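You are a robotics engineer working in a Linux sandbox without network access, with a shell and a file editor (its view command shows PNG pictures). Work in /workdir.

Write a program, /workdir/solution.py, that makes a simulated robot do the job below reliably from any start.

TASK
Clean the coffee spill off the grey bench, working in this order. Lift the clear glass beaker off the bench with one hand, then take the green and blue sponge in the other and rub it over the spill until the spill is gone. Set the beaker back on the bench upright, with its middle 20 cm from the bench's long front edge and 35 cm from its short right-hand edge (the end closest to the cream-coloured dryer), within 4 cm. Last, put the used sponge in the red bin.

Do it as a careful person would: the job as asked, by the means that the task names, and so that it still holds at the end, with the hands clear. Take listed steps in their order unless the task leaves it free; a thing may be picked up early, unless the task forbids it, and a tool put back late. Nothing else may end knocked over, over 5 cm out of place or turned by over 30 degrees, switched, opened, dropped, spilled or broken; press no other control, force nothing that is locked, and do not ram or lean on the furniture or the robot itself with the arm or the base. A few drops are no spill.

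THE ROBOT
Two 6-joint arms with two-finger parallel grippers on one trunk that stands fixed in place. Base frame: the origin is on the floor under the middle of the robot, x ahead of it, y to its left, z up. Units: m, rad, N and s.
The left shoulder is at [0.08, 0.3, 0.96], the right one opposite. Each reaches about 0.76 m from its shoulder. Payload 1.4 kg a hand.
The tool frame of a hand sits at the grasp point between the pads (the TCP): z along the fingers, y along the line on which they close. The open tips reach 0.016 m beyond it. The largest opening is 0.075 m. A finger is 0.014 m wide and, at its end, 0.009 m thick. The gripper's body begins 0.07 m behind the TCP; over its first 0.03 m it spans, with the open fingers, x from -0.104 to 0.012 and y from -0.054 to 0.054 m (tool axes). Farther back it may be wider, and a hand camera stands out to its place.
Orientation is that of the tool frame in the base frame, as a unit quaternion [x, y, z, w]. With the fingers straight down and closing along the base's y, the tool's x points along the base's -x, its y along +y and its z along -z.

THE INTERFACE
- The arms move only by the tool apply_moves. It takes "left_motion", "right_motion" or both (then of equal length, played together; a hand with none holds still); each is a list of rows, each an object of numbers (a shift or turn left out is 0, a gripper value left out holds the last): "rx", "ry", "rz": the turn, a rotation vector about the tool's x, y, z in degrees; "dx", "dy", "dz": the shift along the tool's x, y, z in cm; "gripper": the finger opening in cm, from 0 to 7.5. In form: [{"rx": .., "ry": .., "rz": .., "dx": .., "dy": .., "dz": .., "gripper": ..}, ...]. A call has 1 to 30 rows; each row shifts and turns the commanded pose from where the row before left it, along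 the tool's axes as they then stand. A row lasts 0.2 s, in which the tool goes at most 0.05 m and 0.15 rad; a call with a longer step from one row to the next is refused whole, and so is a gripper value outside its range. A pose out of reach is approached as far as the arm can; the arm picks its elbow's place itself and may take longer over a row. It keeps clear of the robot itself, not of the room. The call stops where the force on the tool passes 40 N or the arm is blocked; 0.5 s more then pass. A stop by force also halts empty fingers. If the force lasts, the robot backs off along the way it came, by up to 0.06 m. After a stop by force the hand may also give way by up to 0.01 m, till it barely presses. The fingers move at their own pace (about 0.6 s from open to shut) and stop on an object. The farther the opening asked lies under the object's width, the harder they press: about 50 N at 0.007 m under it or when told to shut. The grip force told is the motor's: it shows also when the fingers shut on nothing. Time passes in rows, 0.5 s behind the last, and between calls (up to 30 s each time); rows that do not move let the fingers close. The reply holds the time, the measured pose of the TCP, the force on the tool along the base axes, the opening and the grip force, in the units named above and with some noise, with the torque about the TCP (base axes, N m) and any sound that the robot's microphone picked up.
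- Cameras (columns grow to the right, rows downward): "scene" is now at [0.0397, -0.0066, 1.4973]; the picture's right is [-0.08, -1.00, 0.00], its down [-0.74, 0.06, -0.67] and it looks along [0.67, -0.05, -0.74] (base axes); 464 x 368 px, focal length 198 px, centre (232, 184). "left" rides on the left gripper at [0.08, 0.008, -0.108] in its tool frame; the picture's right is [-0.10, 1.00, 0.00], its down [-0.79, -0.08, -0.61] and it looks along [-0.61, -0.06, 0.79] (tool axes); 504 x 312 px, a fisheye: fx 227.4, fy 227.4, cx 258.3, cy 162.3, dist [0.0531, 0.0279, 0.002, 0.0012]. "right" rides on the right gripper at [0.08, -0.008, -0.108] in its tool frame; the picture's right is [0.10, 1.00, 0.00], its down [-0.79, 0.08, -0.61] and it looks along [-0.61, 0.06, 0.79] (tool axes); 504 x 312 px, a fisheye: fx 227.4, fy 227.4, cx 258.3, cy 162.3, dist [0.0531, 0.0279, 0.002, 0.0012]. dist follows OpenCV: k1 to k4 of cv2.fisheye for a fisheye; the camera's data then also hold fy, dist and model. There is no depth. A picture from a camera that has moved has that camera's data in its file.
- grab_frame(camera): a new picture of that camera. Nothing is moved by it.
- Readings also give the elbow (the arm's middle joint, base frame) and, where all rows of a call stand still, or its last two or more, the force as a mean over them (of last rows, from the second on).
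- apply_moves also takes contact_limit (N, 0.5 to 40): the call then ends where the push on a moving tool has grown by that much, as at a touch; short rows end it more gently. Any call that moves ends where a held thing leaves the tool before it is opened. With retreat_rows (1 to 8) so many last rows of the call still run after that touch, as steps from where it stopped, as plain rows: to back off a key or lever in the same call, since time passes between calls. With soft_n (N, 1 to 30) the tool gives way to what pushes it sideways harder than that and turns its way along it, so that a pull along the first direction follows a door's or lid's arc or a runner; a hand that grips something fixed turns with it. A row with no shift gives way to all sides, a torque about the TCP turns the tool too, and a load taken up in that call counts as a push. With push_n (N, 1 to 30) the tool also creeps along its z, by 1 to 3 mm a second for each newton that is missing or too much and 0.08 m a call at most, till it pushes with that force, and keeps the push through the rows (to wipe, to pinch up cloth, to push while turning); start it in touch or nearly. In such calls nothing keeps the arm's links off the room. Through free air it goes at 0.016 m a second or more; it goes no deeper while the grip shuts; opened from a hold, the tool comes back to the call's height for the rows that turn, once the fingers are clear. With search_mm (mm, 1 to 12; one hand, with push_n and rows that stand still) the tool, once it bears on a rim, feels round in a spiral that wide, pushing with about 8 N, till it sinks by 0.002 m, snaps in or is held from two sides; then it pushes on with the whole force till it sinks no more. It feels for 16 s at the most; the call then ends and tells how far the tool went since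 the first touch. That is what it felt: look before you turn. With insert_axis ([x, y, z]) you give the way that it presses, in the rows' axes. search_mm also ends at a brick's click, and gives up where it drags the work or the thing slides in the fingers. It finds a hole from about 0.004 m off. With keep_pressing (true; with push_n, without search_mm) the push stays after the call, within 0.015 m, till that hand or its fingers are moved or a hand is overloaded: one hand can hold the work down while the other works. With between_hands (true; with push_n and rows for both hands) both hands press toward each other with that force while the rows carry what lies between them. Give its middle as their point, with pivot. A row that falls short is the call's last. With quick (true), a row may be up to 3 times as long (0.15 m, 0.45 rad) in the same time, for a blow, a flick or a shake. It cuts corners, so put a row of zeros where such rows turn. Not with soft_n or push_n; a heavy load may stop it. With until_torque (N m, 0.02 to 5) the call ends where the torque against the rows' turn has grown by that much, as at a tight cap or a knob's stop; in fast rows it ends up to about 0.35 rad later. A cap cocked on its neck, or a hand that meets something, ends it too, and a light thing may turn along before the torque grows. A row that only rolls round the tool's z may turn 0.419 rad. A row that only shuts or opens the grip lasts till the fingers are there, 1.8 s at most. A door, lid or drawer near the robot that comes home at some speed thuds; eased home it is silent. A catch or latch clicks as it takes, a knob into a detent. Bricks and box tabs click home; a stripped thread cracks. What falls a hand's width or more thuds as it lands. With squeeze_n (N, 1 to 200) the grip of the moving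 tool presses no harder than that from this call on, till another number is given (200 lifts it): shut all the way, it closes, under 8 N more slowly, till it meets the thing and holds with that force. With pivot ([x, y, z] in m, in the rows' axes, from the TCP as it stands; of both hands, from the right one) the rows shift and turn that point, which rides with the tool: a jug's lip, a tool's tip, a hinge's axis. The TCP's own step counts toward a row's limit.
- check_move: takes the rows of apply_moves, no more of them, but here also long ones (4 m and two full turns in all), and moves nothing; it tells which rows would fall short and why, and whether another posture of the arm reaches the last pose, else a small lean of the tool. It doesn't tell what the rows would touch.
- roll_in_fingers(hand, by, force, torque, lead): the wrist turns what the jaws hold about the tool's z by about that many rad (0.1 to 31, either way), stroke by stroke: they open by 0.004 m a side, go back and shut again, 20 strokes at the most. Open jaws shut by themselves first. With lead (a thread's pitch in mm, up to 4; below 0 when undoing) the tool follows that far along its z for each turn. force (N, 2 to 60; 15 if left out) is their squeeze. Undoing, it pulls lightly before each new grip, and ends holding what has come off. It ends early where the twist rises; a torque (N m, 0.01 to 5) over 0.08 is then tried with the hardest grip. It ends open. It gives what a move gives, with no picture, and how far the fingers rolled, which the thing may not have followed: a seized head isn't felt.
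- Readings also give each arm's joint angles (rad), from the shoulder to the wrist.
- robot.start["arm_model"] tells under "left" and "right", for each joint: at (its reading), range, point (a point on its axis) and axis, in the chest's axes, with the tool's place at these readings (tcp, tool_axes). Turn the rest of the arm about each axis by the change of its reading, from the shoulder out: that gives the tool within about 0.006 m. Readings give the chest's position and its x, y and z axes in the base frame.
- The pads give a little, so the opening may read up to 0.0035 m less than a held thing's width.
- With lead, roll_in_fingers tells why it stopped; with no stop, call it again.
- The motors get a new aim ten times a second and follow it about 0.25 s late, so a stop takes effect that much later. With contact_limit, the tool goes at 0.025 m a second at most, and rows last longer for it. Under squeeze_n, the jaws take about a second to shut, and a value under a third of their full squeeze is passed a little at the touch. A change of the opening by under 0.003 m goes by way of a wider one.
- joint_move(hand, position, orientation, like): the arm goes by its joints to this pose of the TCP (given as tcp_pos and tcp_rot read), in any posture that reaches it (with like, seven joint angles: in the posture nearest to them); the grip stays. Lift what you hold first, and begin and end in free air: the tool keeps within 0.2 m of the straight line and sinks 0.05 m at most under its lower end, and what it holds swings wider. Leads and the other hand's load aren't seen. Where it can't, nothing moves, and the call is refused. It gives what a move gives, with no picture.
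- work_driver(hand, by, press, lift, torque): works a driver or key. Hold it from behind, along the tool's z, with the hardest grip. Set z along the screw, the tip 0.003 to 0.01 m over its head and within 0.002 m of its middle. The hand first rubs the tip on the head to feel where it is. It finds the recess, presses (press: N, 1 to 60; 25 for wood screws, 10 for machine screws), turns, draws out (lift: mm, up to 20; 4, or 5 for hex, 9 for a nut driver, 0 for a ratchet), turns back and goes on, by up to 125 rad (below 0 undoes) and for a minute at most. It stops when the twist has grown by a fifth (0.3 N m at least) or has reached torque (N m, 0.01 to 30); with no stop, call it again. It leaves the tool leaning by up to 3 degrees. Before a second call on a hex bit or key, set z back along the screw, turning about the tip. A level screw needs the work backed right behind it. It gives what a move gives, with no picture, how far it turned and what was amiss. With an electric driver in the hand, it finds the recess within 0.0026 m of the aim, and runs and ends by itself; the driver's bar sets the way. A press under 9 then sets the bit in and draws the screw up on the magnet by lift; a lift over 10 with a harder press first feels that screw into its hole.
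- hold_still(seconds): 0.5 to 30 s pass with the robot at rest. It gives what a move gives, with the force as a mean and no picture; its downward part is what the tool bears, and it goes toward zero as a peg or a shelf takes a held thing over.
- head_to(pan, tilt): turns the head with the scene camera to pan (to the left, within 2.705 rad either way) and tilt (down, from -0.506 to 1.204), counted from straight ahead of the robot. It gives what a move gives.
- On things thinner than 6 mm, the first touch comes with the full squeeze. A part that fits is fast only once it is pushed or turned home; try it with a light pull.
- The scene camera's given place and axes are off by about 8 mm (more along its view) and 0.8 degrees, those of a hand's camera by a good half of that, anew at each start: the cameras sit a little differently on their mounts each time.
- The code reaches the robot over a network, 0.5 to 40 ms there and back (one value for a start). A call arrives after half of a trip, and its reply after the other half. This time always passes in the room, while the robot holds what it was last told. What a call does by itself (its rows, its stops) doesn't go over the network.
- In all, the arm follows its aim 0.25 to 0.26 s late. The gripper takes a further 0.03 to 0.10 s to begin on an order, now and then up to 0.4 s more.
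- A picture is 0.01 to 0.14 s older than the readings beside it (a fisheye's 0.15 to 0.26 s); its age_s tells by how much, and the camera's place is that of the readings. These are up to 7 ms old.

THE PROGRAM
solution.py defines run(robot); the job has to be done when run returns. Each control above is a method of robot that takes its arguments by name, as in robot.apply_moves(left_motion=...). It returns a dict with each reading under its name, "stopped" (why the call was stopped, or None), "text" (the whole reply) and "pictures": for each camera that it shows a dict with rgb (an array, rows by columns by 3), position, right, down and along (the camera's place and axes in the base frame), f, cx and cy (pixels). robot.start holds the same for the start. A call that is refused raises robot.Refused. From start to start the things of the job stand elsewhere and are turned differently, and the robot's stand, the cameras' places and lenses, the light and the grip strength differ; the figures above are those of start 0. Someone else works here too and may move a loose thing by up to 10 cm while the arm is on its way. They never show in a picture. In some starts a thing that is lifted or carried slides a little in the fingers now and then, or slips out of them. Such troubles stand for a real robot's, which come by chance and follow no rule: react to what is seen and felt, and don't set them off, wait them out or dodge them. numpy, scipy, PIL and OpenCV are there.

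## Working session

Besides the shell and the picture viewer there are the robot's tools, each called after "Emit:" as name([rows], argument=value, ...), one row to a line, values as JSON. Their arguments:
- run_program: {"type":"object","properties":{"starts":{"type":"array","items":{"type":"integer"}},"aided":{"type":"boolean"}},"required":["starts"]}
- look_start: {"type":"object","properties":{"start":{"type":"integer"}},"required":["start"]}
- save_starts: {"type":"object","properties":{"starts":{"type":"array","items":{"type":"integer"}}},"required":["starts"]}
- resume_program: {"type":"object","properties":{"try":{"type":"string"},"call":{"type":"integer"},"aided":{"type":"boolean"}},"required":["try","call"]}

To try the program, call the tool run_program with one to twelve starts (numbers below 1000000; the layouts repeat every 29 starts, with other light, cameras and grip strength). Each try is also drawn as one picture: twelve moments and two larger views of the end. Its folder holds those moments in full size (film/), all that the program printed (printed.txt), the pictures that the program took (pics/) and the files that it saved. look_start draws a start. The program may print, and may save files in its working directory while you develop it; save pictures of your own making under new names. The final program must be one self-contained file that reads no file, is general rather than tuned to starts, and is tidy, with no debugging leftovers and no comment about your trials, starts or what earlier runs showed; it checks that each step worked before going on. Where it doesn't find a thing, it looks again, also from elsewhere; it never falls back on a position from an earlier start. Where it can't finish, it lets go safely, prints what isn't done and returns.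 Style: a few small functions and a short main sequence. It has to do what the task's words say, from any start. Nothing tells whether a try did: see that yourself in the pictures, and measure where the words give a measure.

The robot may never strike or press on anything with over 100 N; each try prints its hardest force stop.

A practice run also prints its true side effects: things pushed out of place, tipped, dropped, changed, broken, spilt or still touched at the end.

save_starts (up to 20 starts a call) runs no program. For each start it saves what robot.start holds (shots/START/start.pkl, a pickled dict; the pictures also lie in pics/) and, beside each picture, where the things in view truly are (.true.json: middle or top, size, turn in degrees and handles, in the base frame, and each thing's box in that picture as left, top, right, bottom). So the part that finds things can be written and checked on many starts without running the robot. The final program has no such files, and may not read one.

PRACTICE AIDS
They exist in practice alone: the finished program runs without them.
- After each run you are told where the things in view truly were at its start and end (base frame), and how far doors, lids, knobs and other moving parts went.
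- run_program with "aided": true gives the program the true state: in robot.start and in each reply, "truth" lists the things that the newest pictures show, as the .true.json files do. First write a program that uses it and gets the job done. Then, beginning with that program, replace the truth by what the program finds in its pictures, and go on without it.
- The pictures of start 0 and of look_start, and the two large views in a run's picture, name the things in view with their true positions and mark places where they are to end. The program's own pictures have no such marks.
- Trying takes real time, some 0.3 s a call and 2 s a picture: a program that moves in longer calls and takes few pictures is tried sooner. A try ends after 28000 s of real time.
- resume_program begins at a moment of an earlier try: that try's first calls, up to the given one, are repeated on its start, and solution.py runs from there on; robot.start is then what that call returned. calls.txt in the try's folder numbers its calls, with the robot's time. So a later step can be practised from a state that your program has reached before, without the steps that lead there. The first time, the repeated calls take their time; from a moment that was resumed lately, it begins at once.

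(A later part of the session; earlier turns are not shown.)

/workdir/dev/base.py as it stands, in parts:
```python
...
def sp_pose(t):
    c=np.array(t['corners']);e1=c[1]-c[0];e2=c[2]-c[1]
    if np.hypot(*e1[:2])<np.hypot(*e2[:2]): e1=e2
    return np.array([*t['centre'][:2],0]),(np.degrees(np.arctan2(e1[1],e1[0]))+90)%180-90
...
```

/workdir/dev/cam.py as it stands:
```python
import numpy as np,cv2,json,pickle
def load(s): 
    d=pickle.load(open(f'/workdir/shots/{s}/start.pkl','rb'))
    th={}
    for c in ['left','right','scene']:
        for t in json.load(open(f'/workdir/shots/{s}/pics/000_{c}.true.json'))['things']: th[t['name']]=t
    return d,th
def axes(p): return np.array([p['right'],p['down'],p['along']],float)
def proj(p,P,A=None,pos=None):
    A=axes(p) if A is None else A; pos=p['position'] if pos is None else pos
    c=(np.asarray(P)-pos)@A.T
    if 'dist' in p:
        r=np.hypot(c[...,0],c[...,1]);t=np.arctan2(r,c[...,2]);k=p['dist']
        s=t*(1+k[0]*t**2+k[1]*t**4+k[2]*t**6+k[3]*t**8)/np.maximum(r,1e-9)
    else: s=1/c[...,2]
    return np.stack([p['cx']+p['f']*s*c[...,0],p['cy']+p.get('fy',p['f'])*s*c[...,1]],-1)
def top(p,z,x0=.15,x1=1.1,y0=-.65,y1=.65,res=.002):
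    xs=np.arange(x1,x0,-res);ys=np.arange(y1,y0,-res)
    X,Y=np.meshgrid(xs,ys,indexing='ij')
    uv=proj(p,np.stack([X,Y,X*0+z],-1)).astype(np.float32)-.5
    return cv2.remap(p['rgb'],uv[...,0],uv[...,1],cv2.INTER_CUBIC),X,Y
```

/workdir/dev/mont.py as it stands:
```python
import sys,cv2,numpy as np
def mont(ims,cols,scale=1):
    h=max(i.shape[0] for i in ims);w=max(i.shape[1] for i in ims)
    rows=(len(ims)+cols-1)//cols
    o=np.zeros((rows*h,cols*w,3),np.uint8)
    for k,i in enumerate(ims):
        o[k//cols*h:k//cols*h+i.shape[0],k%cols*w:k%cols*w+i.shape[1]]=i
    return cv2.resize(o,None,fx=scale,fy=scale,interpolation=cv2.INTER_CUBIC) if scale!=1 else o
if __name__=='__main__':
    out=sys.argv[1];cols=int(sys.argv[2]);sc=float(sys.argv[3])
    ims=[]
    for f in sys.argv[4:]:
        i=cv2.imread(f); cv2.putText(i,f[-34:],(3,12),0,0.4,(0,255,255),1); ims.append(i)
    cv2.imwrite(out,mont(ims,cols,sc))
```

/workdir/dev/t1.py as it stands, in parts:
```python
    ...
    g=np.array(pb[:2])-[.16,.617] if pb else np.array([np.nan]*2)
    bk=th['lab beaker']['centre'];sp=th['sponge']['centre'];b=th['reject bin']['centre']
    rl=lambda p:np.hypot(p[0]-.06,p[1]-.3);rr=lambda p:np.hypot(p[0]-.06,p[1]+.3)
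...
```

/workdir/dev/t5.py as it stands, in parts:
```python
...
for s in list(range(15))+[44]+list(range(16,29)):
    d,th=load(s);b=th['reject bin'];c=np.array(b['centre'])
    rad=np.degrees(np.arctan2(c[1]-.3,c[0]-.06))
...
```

```bash
cd /workdir; grep -h -o '{"name": "press [^}]*}' shots/*/pics/*.true.json | sort | uniq | head -5; grep -l 'press lever' shots/*/pics/*.true.json | head; cat > dev/t6.py <<'E'
import sys,os;sys.path.insert(0,'dev')
from cam import *
from mont import mont
S=[s for s in sorted(int(x) for x in os.listdir('shots')) if os.path.exists(f'shots/{s}/start.pkl')]
H={c:np.zeros((500,500,3)) for c in('scene','left')}
for s in S:
    d,th=load(s)
    for c in H:
        p=d['pictures'][c];rgb=p['rgb'].astype(np.float32)
        if c=='scene':
            im,X,Y=top(p,.8,.4,.7,-.25,.35,.005);ref=np.median(im.reshape(-1,3),0)
            im,X,Y=top(p,.8,.2,.95,-.55,.6,.003)
        else:
            im,X,Y=top(p,.8,.4,.55,.1,.45,.005);ref=np.median(im.reshape(-1,3),0);im=p['rgb']
        if s<12: print(s,c,ref,end=' | ' if c=='scene' else '\n')
        n=(im.reshape(-1,3)+6.)/(ref+6);l=np.log(n)
        u=np.clip((l[:,0]-l[:,1])*110+160,0,499).astype(int);v=np.clip(-(l[:,2]-l[:,1])*110+160,0,499).astype(int)
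        ok=n.max(1)>.2
        H[c][v[ok],u[ok]]=np.clip(n[ok]*150,0,255)
ims=[]
for c in H:
    im=H[c][...,::-1].astype(np.uint8).copy();im[160%55::55]=90;im[:,160%55::55]=90;im[160]=255;im[:,160]=255;ims.append(im)
cv2.imwrite('v/a.png',mont(ims,2,1.8))
E
python3 dev/t6.py
```

```text
{"name": "press lever", "centre": [0.598, 0.64, 1.078], "handles": [[0.585, 0.635, 1.135]], "moves": "turns", "axis": [0.0, -1.0, 0.0], "pivot": [0.615, 0.647, 1.01], "now": -0.0, "shut_open": [0.0, 65.0], "box": [0, 134, 33, 154]}
{"name": "press lever", "centre": [0.598, 0.64, 1.078], "handles": [[0.585, 0.635, 1.135]], "moves": "turns", "axis": [0.0, -1.0, 0.0], "pivot": [0.615, 0.647, 1.01], "now": -0.0, "shut_open": [0.0, 65.0], "box": [507, 309, 527, 338]}
{"name": "press lever", "centre": [0.598, 0.64, 1.078], "handles": [[0.585, 0.635, 1.135]], "moves": "turns", "axis": [0.0, -1.0, 0.0], "pivot": [0.615, 0.647, 1.01], "now": -0.0, "shut_open": [0.0, 65.0]}
{"name": "press ram", "centre": [0.585, 0.681, 0.968], "moves": "slides", "axis": [0.0, 0.0, -1.0], "now": -0.0, "shut_open": [0.0, 0.031], "box": [513, 245, 541, 287]}
{"name": "press ram", "centre": [0.585, 0.681, 0.968], "moves": "slides", "axis": [0.0, 0.0, -1.0], "now": -0.0, "shut_open": [0.0, 0.031], "box": [527, 251, 540, 272]}
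shots/35/pics/000_left.true.json
shots/35/pics/000_right.true.json
shots/35/pics/000_scene.true.json
0 scene [161. 145. 124.] | 0 left [131. 142. 137.]
1 scene [130. 137. 131.] | 1 left [126. 102.  99.]
2 scene [134. 146. 144.] | 2 left [117. 132. 131.]
3 scene [163. 165. 151.] | 3 left [136. 137. 125.]
4 scene [158. 170. 165.] | 4 left [141. 151. 143.]
5 scene [148. 157. 149.] | 5 left [147. 158. 151.]
6 scene [ 94. 106. 103.] | 6 left [134. 149. 141.]
7 scene [137. 139. 128.] | 7 left [119.  122.5 111. ]
8 scene [154. 163. 153.] | 8 left [121. 136. 132.]
9 scene [135. 142. 132.] | 9 left [136. 147. 137.]
10 scene [131. 140. 133.] | 10 left [132. 147. 143.]
11 scene [134. 142. 134.] | 11 left [153. 162. 154.]
```

View /workdir/v/a.png

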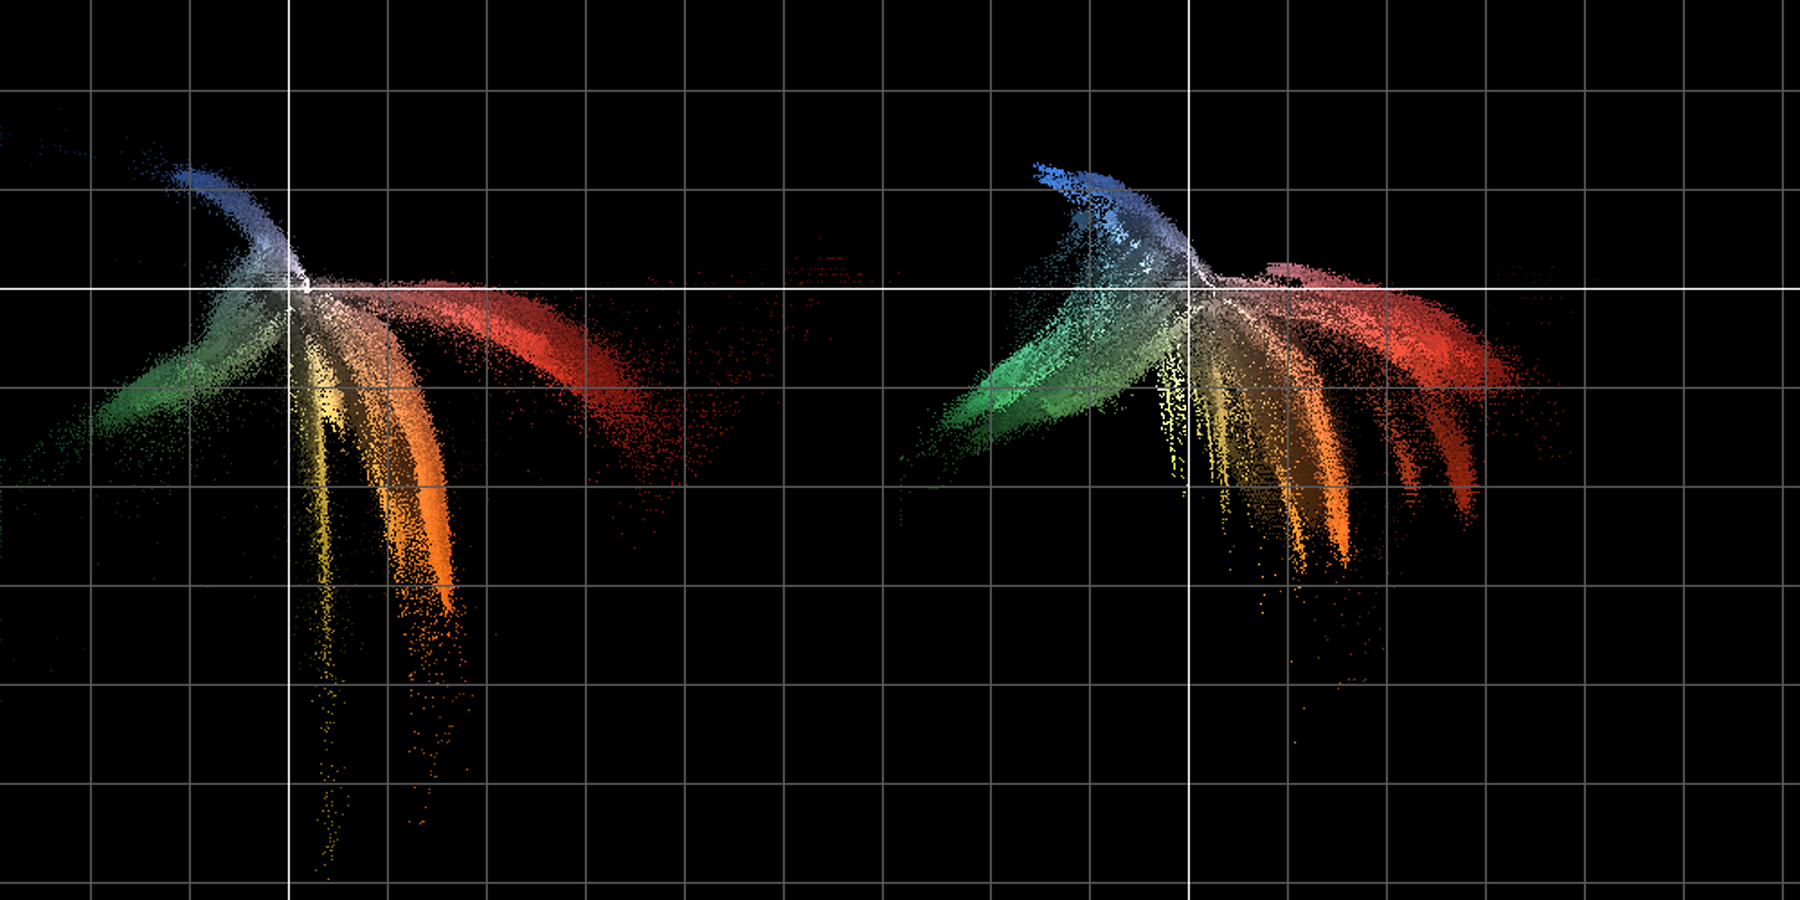

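```bash
cd /workdir; cat > dev/vis.py <<'E'
import cv2
import numpy as np
from scipy import ndimage, optimize
from scipy.spatial.transform import Rotation

BENCH = 0.80
UP = np.array([0.0, 0.0, 1.0])
BEAKER_RIM, BEAKER_FOOT, BEAKER_HEIGHT = 0.0335, 0.023, 0.094
SPONGE = np.array([0.090, 0.060, 0.032])
SCOURER = 0.008
BIN = np.array([0.140, 0.100, 0.050])


def heading(angle):
    angle = np.radians(angle)
    return np.stack([np.cos(angle), np.sin(angle), 0 * angle], -1)

def turn(angle):
    return Rotation.from_euler("z", angle, degrees=True).as_matrix()

def plane(centre, half, step, height=BENCH):
    xs = centre[0] + np.arange(-half[0], half[0], step)
    ys = centre[1] + np.arange(-half[1], half[1], step)
    return np.stack(np.broadcast_arrays(xs[:, None], ys, height), -1)


class View:
    def __init__(self, picture):
        self.position = np.array(picture["position"], float)
        self.axes = np.array([picture[k] for k in ("right", "down", "along")], float)
        self.focal = np.array([picture["f"], picture.get("fy", picture["f"])])
        self.middle = np.array([picture["cx"], picture["cy"]]) - 0.5
        self.angles = np.linspace(0, 1.5, 1500)
        self.radii = np.tan(self.angles)
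        if "dist" in picture:
            self.radii = self.angles * np.polyval([*picture["dist"][::-1], 1], self.angles ** 2)
        colour = np.log(picture["rgb"].astype(np.float32) + 6)
        seen = self.sample(colour, plane((0.5, 0), (0.25, 0.4), 0.01)).reshape(-1, 3)
        seen = seen[np.ptp(seen, axis=1) < 0.35]
        colour -= np.median(seen[seen[:, 1] >= np.median(seen[:, 1])], axis=0)
        self.light = colour.mean(2)
        self.red, self.blue = colour[..., 0] - colour[..., 1], colour[..., 2] - colour[..., 1]

    def pixels(self, points):
        local = (points - self.position) @ self.axes.T
        off = np.maximum(np.hypot(local[..., 0], local[..., 1]), 1e-9)
        scale = np.interp(np.arctan2(off, local[..., 2]), self.angles, self.radii) / off
        return self.middle + self.focal * local[..., :2] * scale[..., None]

    def rays(self, pixels):
        flat = (pixels - self.middle) / self.focal
        off = np.maximum(np.linalg.norm(flat, axis=-1, keepdims=True), 1e-9)
        angle = np.interp(off, self.radii, self.angles)
        return np.concatenate([flat / off * np.sin(angle), np.cos(angle)], -1) @ self.axes

    def on_plane(self, pixels, height=BENCH):
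        rays = self.rays(pixels)
        return self.position + rays * (height - self.position[2]) / np.minimum(rays[..., 2:], -1e-3)

    def sample(self, image, points):
        pixels = self.pixels(points).astype(np.float32)
        return cv2.remap(image.astype(np.float32), pixels[..., 0], pixels[..., 1], cv2.INTER_LINEAR, borderValue=(np.nan,) * 3)

    def mask(self, colour):
        red, blue, light = (cv2.GaussianBlur(a, (0, 0), 0.6) for a in (self.red, self.blue, self.light))
        return {
            "green": (red < -0.2) & (blue < -0.1) & (blue < 0.35 * red) & (light > -1.7),
            "blue": (blue > 0.14) & (red < 0.05) & (light > -1.3),
            "red": (red > 0.55) & (blue > -0.55 * red),
            "orange": (red > 0.35) & (blue < -0.5) & (blue < -0.7 * red) & (light + red > -0.2),
            "brown": (red > 0.2) & (blue < -0.25) & (blue < -0.7 * red) & (light + red < -0.2),
        }[colour]


def blobs(mask, least):
    labels, count = ndimage.label(mask, np.ones((3, 3)))
    sizes = np.bincount(labels.ravel())
    return [labels == k for k in sorted(range(1, count + 1), key=lambda k: -sizes[k]) if sizes[k] >= least]

def pixels_of(mask):
    return np.argwhere(mask)[:, ::-1].astype(float)

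def box_points(size, low, rounding):
    arc = heading(np.arange(0, 360, 22.5) + 11.25)
    outline = np.sign(arc) * (size / 2 - rounding) + rounding * arc
    return np.concatenate([outline + UP * low, outline + UP * size[2]])

def fit_outline(view, parts, start, tcp=None):
    """parts: (mask, model points)"""
    look = view.rays(pixels_of(parts[0][0]).mean(0))
    across = np.cross(look, view.axes[0]); across /= np.linalg.norm(across)
    sides = heading(np.arange(0, 360, 7.5))[:, :2] @ np.array([across, np.cross(look, across)])
    def extent(rays):
        return view.focal[0] * ((rays / (rays @ look)[:, None]) @ sides.T).max(0)
    seen = [extent(view.rays(pixels_of(mask & ~ndimage.binary_erosion(mask)))) + 0.3 for mask, _ in parts]
    def misfit(x):
        out = []
        for (_, model), want in zip(parts, seen):
            points = model @ turn(x[2]).T + [x[0], x[1], BENCH]
            if tcp is not None:
                points = tcp + Rotation.from_rotvec([x[4], x[5], 0]).apply(points + UP * x[3] - tcp)
            out.append(extent(points - view.position) - want)
        return np.concatenate(out + [x[3:] / np.array([.004, .04, .04])[:len(x)-3]])
    scale = np.array([.003, .003, 3, .003, .03, .03])[:3 if tcp is None else 6]
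    fits = [optimize.least_squares(misfit, np.r_[start[:2], yaw, 0, 0, 0][:len(scale)], x_scale=scale, loss="soft_l1", f_scale=0.7, max_nfev=40) for yaw in (0, 60, 120)]
    best = min(fits, key=lambda f: f.cost)
    return best.x, np.abs(best.fun[:48*len(parts)]).mean(), best

def find_sponge(view, tcp=None):
    green, blue = view.mask("green"), view.mask("blue")
    out = []
    for whole in blobs(ndimage.binary_closing(green | blue, iterations=2), 60):
        top = blobs(whole & green, 40)
        if not top or (whole & blue).sum() < 3: continue
        spot = view.on_plane(pixels_of(top[0]), BENCH + SPONGE[2])
        size = np.ptp(spot, axis=0).max()
        if not (0.04 < size < 0.16 and spot[:,0].mean()<.9): continue
        x, err, f = fit_outline(view, [(top[0], box_points(SPONGE, SPONGE[2] - SCOURER, .007)), (whole, box_points(SPONGE, 0.001, .007))], spot.mean(0), tcp)
        out.append((err*np.linalg.norm(spot.mean(0)-view.position)/view.focal[0], x))
    return sorted(out, key=lambda o: o[0])

def find_bin(view, tcp=None):
    out = []
    for whole in blobs(ndimage.binary_closing(view.mask("red")), 150):
        spot = view.on_plane(pixels_of(whole), BENCH + BIN[2] / 2)
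        size = np.ptp(spot, axis=0).max()
        if not (0.07 < size < 0.5 and spot[:,0].mean()<1.): continue
        x, err, f = fit_outline(view, [(whole, box_points(BIN, 0.001, .005))], spot.mean(0), tcp)
        out.append((err*np.linalg.norm(spot.mean(0)-view.position)/view.focal[0], x))
    return sorted(out, key=lambda o: o[0])

def find_spill(view):
    near_orange = ndimage.binary_dilation(ndimage.binary_opening(view.mask("orange"),iterations=2), iterations=3)
    for blob in blobs(view.mask("brown") & ~near_orange, 30):
        spot = view.on_plane(pixels_of(blob))
        if spot[:, 0].mean() < .9 and abs(spot[:, 1].mean()) < .6:
            return spot

def first_edge(view, inside, outward, along):
    """walk from inside"""
    steps = np.arange(0.05, 0.6, 0.002)
    best = None
    profiles = []
    yaws = np.arange(-12, 12.1, 1.0)
    for yaw in yaws:
        points = inside + steps[:, None, None] * heading(outward + yaw) + along[:, None] * heading(outward + yaw + 90)
        change = sum(np.abs(ndimage.gaussian_filter1d(view.sample(c, points), 1.0, axis=0, order=1)) for c in (view.light, view.red, view.blue))
        profiles.append(np.log(np.nan_to_num(change) + .004).mean(1))
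    return yaws, steps, np.array(profiles)

def ring_map(view, centre, half, step, height, radius, gap):
    pad = int(np.ceil((radius + gap) / step)) + 1
    points = plane(centre, np.add(half, pad * step), step, height)
    light = view.sample(view.light, points)
    def at(shift):
        i, j = np.round(shift[:2] / step).astype(int) + pad
        return light[i:i + light.shape[0] - 2 * pad, j:j + light.shape[1] - 2 * pad]
    score = 0
    for way in heading(np.arange(0, 360, 10.0)):
        dip = np.minimum(at(way * (radius - gap)), at(way * (radius + gap))) - at(way * radius)
        score = score + np.clip(np.nan_to_num(dip), -0.15, 0.15) / (0.15 * 36)
    return points[pad:-pad, pad:-pad], score
E
cat > dev/t7.py <<'E'
import sys,os,time;sys.path.insert(0,'dev')
from cam import load
from vis import *
from mont import mont
from base import sp_pose
np.set_printoptions(precision=3,suppress=True,linewidth=200)
S=[s for s in sorted(int(x) for x in os.listdir('shots')) if os.path.exists(f'shots/{s}/start.pkl')]
ims=[]
for s in S:
    d,th=load(s);t0=time.time();v=View(d['pictures']['scene'])
    c,az=sp_pose(th['sponge']);o=f'{s:2d} '
    for f,(c,az) in((find_sponge,(c,az)),(find_bin,(np.array(th['reject bin']['centre']),th['reject bin']['yaw']+90))):
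        r=f(v)
        o+=' | '+' ; '.join('e%.1f d %4.0f %4.0f %4.0f'%(e*1000,*(x[:2]-c[:2])*1000,(x[2]-az+90)%180-90) for e,x in r[:2]).ljust(48 if f is find_sponge else 24)
    sp=find_spill(v);o+=' spill %s'%((sp.max(0)+sp.min(0))[:2]/2)
    P,a=ring_map(v,(.45,-.15),(.33,.4),.002,BENCH+.002,BEAKER_FOOT,.008);P,b=ring_map(v,(.45,-.15),(.33,.4),.002,BENCH+BEAKER_HEIGHT,BEAKER_RIM,.007)
    sc=a+ndimage.maximum_filter(b,3);i=np.unravel_index(sc.argmax(),sc.shape);far=np.linalg.norm(P-P[i],axis=-1)>.03
    o+=' beaker d %s %.2f (%.2f %.2f) next %.2f  %.1fs'%(((P[i]-th['lab beaker']['centre'])[:2]*1000).round(),sc[i],a[i],b[i],sc[far].max(),time.time()-t0)
    print(o)
    m=(sp.max(0)+sp.min(0))/2
    y,st,pf=first_edge(v,m,180,np.arange(-.35,.15,.005));y,st,pr=first_edge(v,m,-90,np.arange(-.15,.3,.005))
    ims.append(np.clip((np.r_[pf,pf[:2]*0,pr,pf[:6]*0]+5)*100,0,255).astype(np.uint8)[...,None].repeat(3,2))
cv2.imwrite('v/a.png',mont(ims,4,1.7))
E
python3 dev/t7.py
```

```text
Traceback (most recent call last):
  File "/workdir/dev/t7.py", line 17, in <module>
    sc=a+ndimage.maximum_filter(b,3);i=np.unravel_index(sc.argmax(),sc.shape);far=np.linalg.norm(P-P[i],axis=-1)>.03
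       ~^~~~~~~~~~~~~~~~~~~~~~~~~~~~
ValueError: operands could not be broadcast together with shapes (330,401) (330,400) 
```

View /workdir/v/a.png

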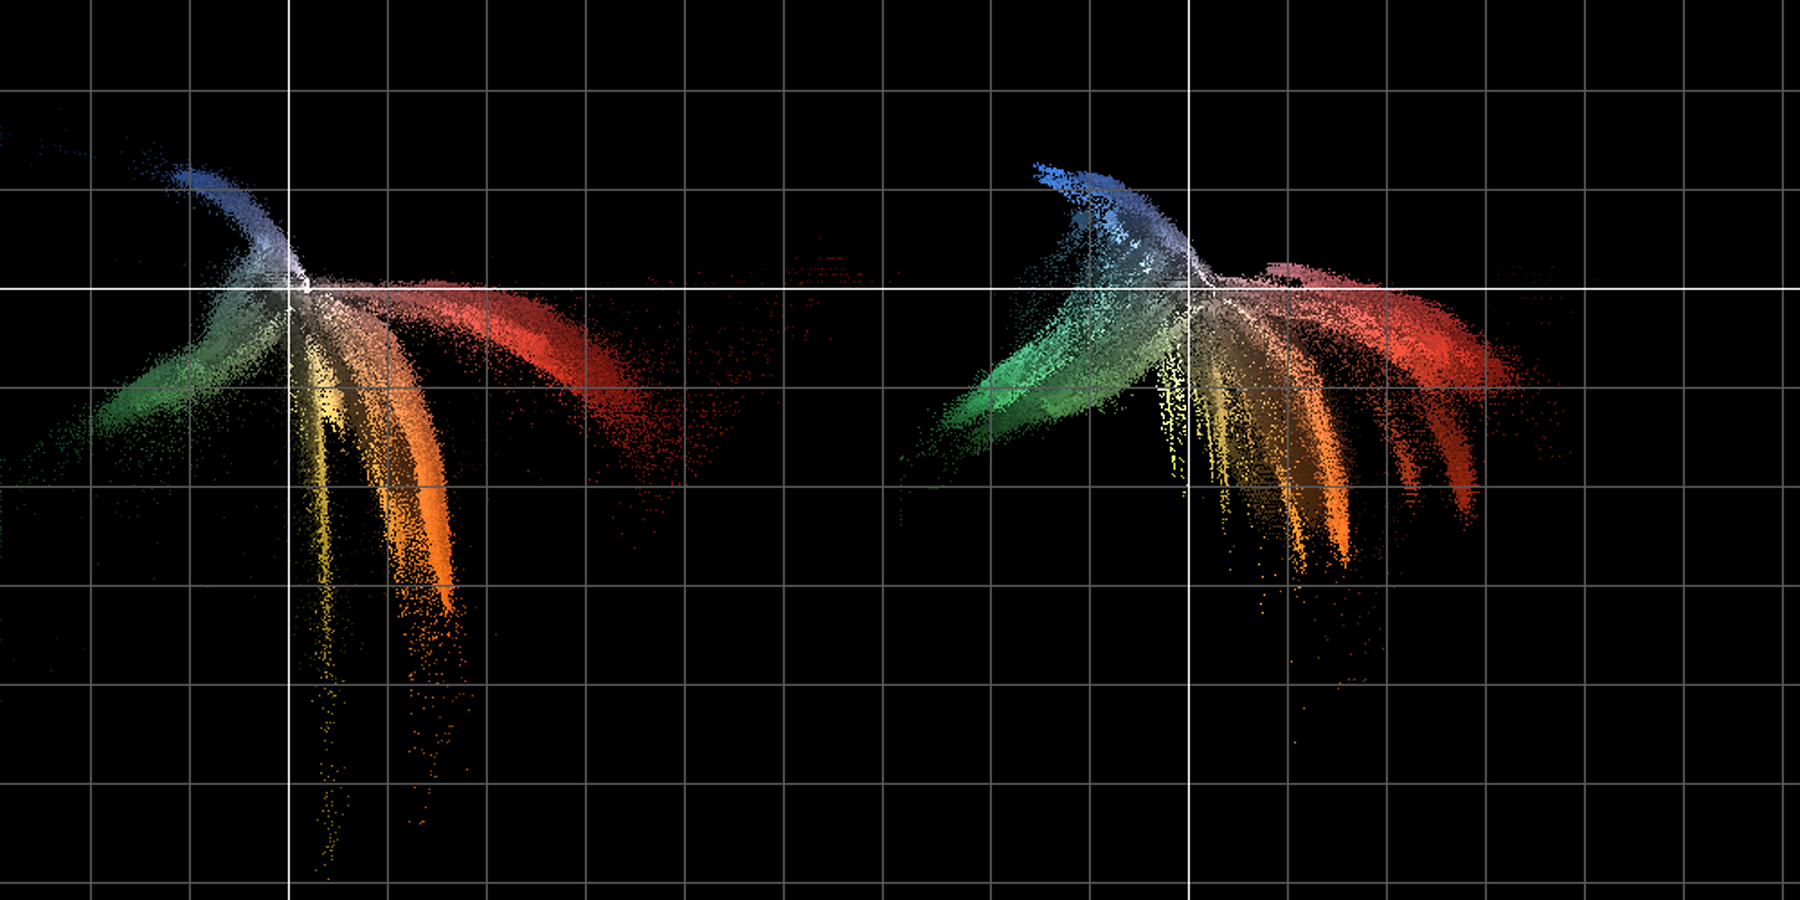

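```bash
cd /workdir; ls; ls dev runs v; cat dev/vis.py
```

```text
dev
pics
runs
shots
solution.py
start0
v
dev:
arm.py
base.py
cam.py
kin.py
mont.py
summ.py
t1.py
t2.py
t3.py
t4.py
t5.py
t6.py
t7.py
vis.py

runs:
003_start9
004_start0
005_start0
006_start0
007_start0
007_start20

v:
a.png
b.png
m1.png
m2.png
import cv2
import numpy as np
from scipy import ndimage, optimize
from scipy.spatial.transform import Rotation

BENCH = 0.80
UP = np.array([0.0, 0.0, 1.0])
BEAKER_RIM, BEAKER_FOOT, BEAKER_HEIGHT = 0.0335, 0.023, 0.094
SPONGE = np.array([0.090, 0.060, 0.032])
SCOURER = 0.008
BIN = np.array([0.140, 0.100, 0.050])


def heading(angle):
    angle = np.radians(angle)
    return np.stack([np.cos(angle), np.sin(angle), 0 * angle], -1)

def turn(angle):
    return Rotation.from_euler("z", angle, degrees=True).as_matrix()

def plane(centre, half, step, height=BENCH):
    xs = centre[0] + np.arange(-half[0], half[0], step)
    ys = centre[1] + np.arange(-half[1], half[1], step)
    return np.stack(np.broadcast_arrays(xs[:, None], ys, height), -1)


class View:
    def __init__(self, picture):
        self.position = np.array(picture["position"], float)
        self.axes = np.array([picture[k] for k in ("right", "down", "along")], float)
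        self.focal = np.array([picture["f"], picture.get("fy", picture["f"])])
        self.middle = np.array([picture["cx"], picture["cy"]]) - 0.5
        self.angles = np.linspace(0, 1.5, 1500)
        self.radii = np.tan(self.angles)
        if "dist" in picture:
            self.radii = self.angles * np.polyval([*picture["dist"][::-1], 1], self.angles ** 2)
        colour = np.log(picture["rgb"].astype(np.float32) + 6)
        seen = self.sample(colour, plane((0.5, 0), (0.25, 0.4), 0.01)).reshape(-1, 3)
        seen = seen[np.ptp(seen, axis=1) < 0.35]
        colour -= np.median(seen[seen[:, 1] >= np.median(seen[:, 1])], axis=0)
        self.light = colour.mean(2)
        self.red, self.blue = colour[..., 0] - colour[..., 1], colour[..., 2] - colour[..., 1]

    def pixels(self, points):
        local = (points - self.position) @ self.axes.T
        off = np.maximum(np.hypot(local[..., 0], local[..., 1]), 1e-9)
        scale = np.interp(np.arctan2(off, local[..., 2]), self.angles, self.radii) / off
        return self.middle + self.focal * local[..., :2] * scale[..., None]

    def rays(self, pixels):
        flat = (pixels - self.middle) / self.focal
        off = np.maximum(np.linalg.norm(flat, axis=-1, keepdims=True), 1e-9)
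        angle = np.interp(off, self.radii, self.angles)
        return np.concatenate([flat / off * np.sin(angle), np.cos(angle)], -1) @ self.axes

    def on_plane(self, pixels, height=BENCH):
        rays = self.rays(pixels)
        return self.position + rays * (height - self.position[2]) / np.minimum(rays[..., 2:], -1e-3)

    def sample(self, image, points):
        pixels = self.pixels(points).astype(np.float32)
        return cv2.remap(image.astype(np.float32), pixels[..., 0], pixels[..., 1], cv2.INTER_LINEAR, borderValue=(np.nan,) * 3)

    def mask(self, colour):
        red, blue, light = (cv2.GaussianBlur(a, (0, 0), 0.6) for a in (self.red, self.blue, self.light))
        return {
            "green": (red < -0.2) & (blue < -0.1) & (blue < 0.35 * red) & (light > -1.7),
            "blue": (blue > 0.14) & (red < 0.05) & (light > -1.3),
            "red": (red > 0.55) & (blue > -0.55 * red),
            "orange": (red > 0.35) & (blue < -0.5) & (blue < -0.7 * red) & (light + red > -0.2),
            "brown": (red > 0.2) & (blue < -0.25) & (blue < -0.7 * red) & (light + red < -0.2),
        }[colour]


def blobs(mask, least):
    labels, count = ndimage.label(mask, np.ones((3, 3)))
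    sizes = np.bincount(labels.ravel())
    return [labels == k for k in sorted(range(1, count + 1), key=lambda k: -sizes[k]) if sizes[k] >= least]

def pixels_of(mask):
    return np.argwhere(mask)[:, ::-1].astype(float)

def box_points(size, low, rounding):
    arc = heading(np.arange(0, 360, 22.5) + 11.25)
    outline = np.sign(arc) * (size / 2 - rounding) + rounding * arc
    return np.concatenate([outline + UP * low, outline + UP * size[2]])

def fit_outline(view, parts, start, tcp=None):
    """parts: (mask, model points)"""
    look = view.rays(pixels_of(parts[0][0]).mean(0))
    across = np.cross(look, view.axes[0]); across /= np.linalg.norm(across)
    sides = heading(np.arange(0, 360, 7.5))[:, :2] @ np.array([across, np.cross(look, across)])
    def extent(rays):
        return view.focal[0] * ((rays / (rays @ look)[:, None]) @ sides.T).max(0)
    seen = [extent(view.rays(pixels_of(mask & ~ndimage.binary_erosion(mask)))) + 0.3 for mask, _ in parts]
    def misfit(x):
        out = []
        for (_, model), want in zip(parts, seen):
            points = model @ turn(x[2]).T + [x[0], x[1], BENCH]
            if tcp is not None:
                points = tcp + Rotation.from_rotvec([x[4], x[5], 0]).apply(points + UP * x[3] - tcp)
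            out.append(extent(points - view.position) - want)
        return np.concatenate(out + [x[3:] / np.array([.004, .04, .04])[:len(x)-3]])
    scale = np.array([.003, .003, 3, .003, .03, .03])[:3 if tcp is None else 6]
    fits = [optimize.least_squares(misfit, np.r_[start[:2], yaw, 0, 0, 0][:len(scale)], x_scale=scale, loss="soft_l1", f_scale=0.7, max_nfev=40) for yaw in (0, 60, 120)]
    best = min(fits, key=lambda f: f.cost)
    return best.x, np.abs(best.fun[:48*len(parts)]).mean(), best

def find_sponge(view, tcp=None):
    green, blue = view.mask("green"), view.mask("blue")
    out = []
    for whole in blobs(ndimage.binary_closing(green | blue, iterations=2), 60):
        top = blobs(whole & green, 40)
        if not top or (whole & blue).sum() < 3: continue
        spot = view.on_plane(pixels_of(top[0]), BENCH + SPONGE[2])
        size = np.ptp(spot, axis=0).max()
        if not (0.04 < size < 0.16 and spot[:,0].mean()<.9): continue
        x, err, f = fit_outline(view, [(top[0], box_points(SPONGE, SPONGE[2] - SCOURER, .007)), (whole, box_points(SPONGE, 0.001, .007))], spot.mean(0), tcp)
        out.append((err*np.linalg.norm(spot.mean(0)-view.position)/view.focal[0], x))
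    return sorted(out, key=lambda o: o[0])

def find_bin(view, tcp=None):
    out = []
    for whole in blobs(ndimage.binary_closing(view.mask("red")), 150):
        spot = view.on_plane(pixels_of(whole), BENCH + BIN[2] / 2)
        size = np.ptp(spot, axis=0).max()
        if not (0.07 < size < 0.5 and spot[:,0].mean()<1.): continue
        x, err, f = fit_outline(view, [(whole, box_points(BIN, 0.001, .005))], spot.mean(0), tcp)
        out.append((err*np.linalg.norm(spot.mean(0)-view.position)/view.focal[0], x))
    return sorted(out, key=lambda o: o[0])

def find_spill(view):
    near_orange = ndimage.binary_dilation(ndimage.binary_opening(view.mask("orange"),iterations=2), iterations=3)
    for blob in blobs(view.mask("brown") & ~near_orange, 30):
        spot = view.on_plane(pixels_of(blob))
        if spot[:, 0].mean() < .9 and abs(spot[:, 1].mean()) < .6:
            return spot

def first_edge(view, inside, outward, along):
    """walk from inside"""
    steps = np.arange(0.05, 0.6, 0.002)
    best = None
    profiles = []
    yaws = np.arange(-12, 12.1, 1.0)
    for yaw in yaws:
        points = inside + steps[:, None, None] * heading(outward + yaw) + along[:, None] * heading(outward + yaw + 90)
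        change = sum(np.abs(ndimage.gaussian_filter1d(view.sample(c, points), 1.0, axis=0, order=1)) for c in (view.light, view.red, view.blue))
        profiles.append(np.log(np.nan_to_num(change) + .004).mean(1))
    return yaws, steps, np.array(profiles)

def ring_map(view, centre, half, step, height, radius, gap):
    pad = int(np.ceil((radius + gap) / step)) + 1
    points = plane(centre, np.add(half, pad * step), step, height)
    light = view.sample(view.light, points)
    def at(shift):
        i, j = np.round(shift[:2] / step).astype(int) + pad
        return light[i:i + light.shape[0] - 2 * pad, j:j + light.shape[1] - 2 * pad]
    score = 0
    for way in heading(np.arange(0, 360, 10.0)):
        dip = np.minimum(at(way * (radius - gap)), at(way * (radius + gap))) - at(way * radius)
        score = score + np.clip(np.nan_to_num(dip), -0.15, 0.15) / (0.15 * 36)
    return points[pad:-pad, pad:-pad], score
```

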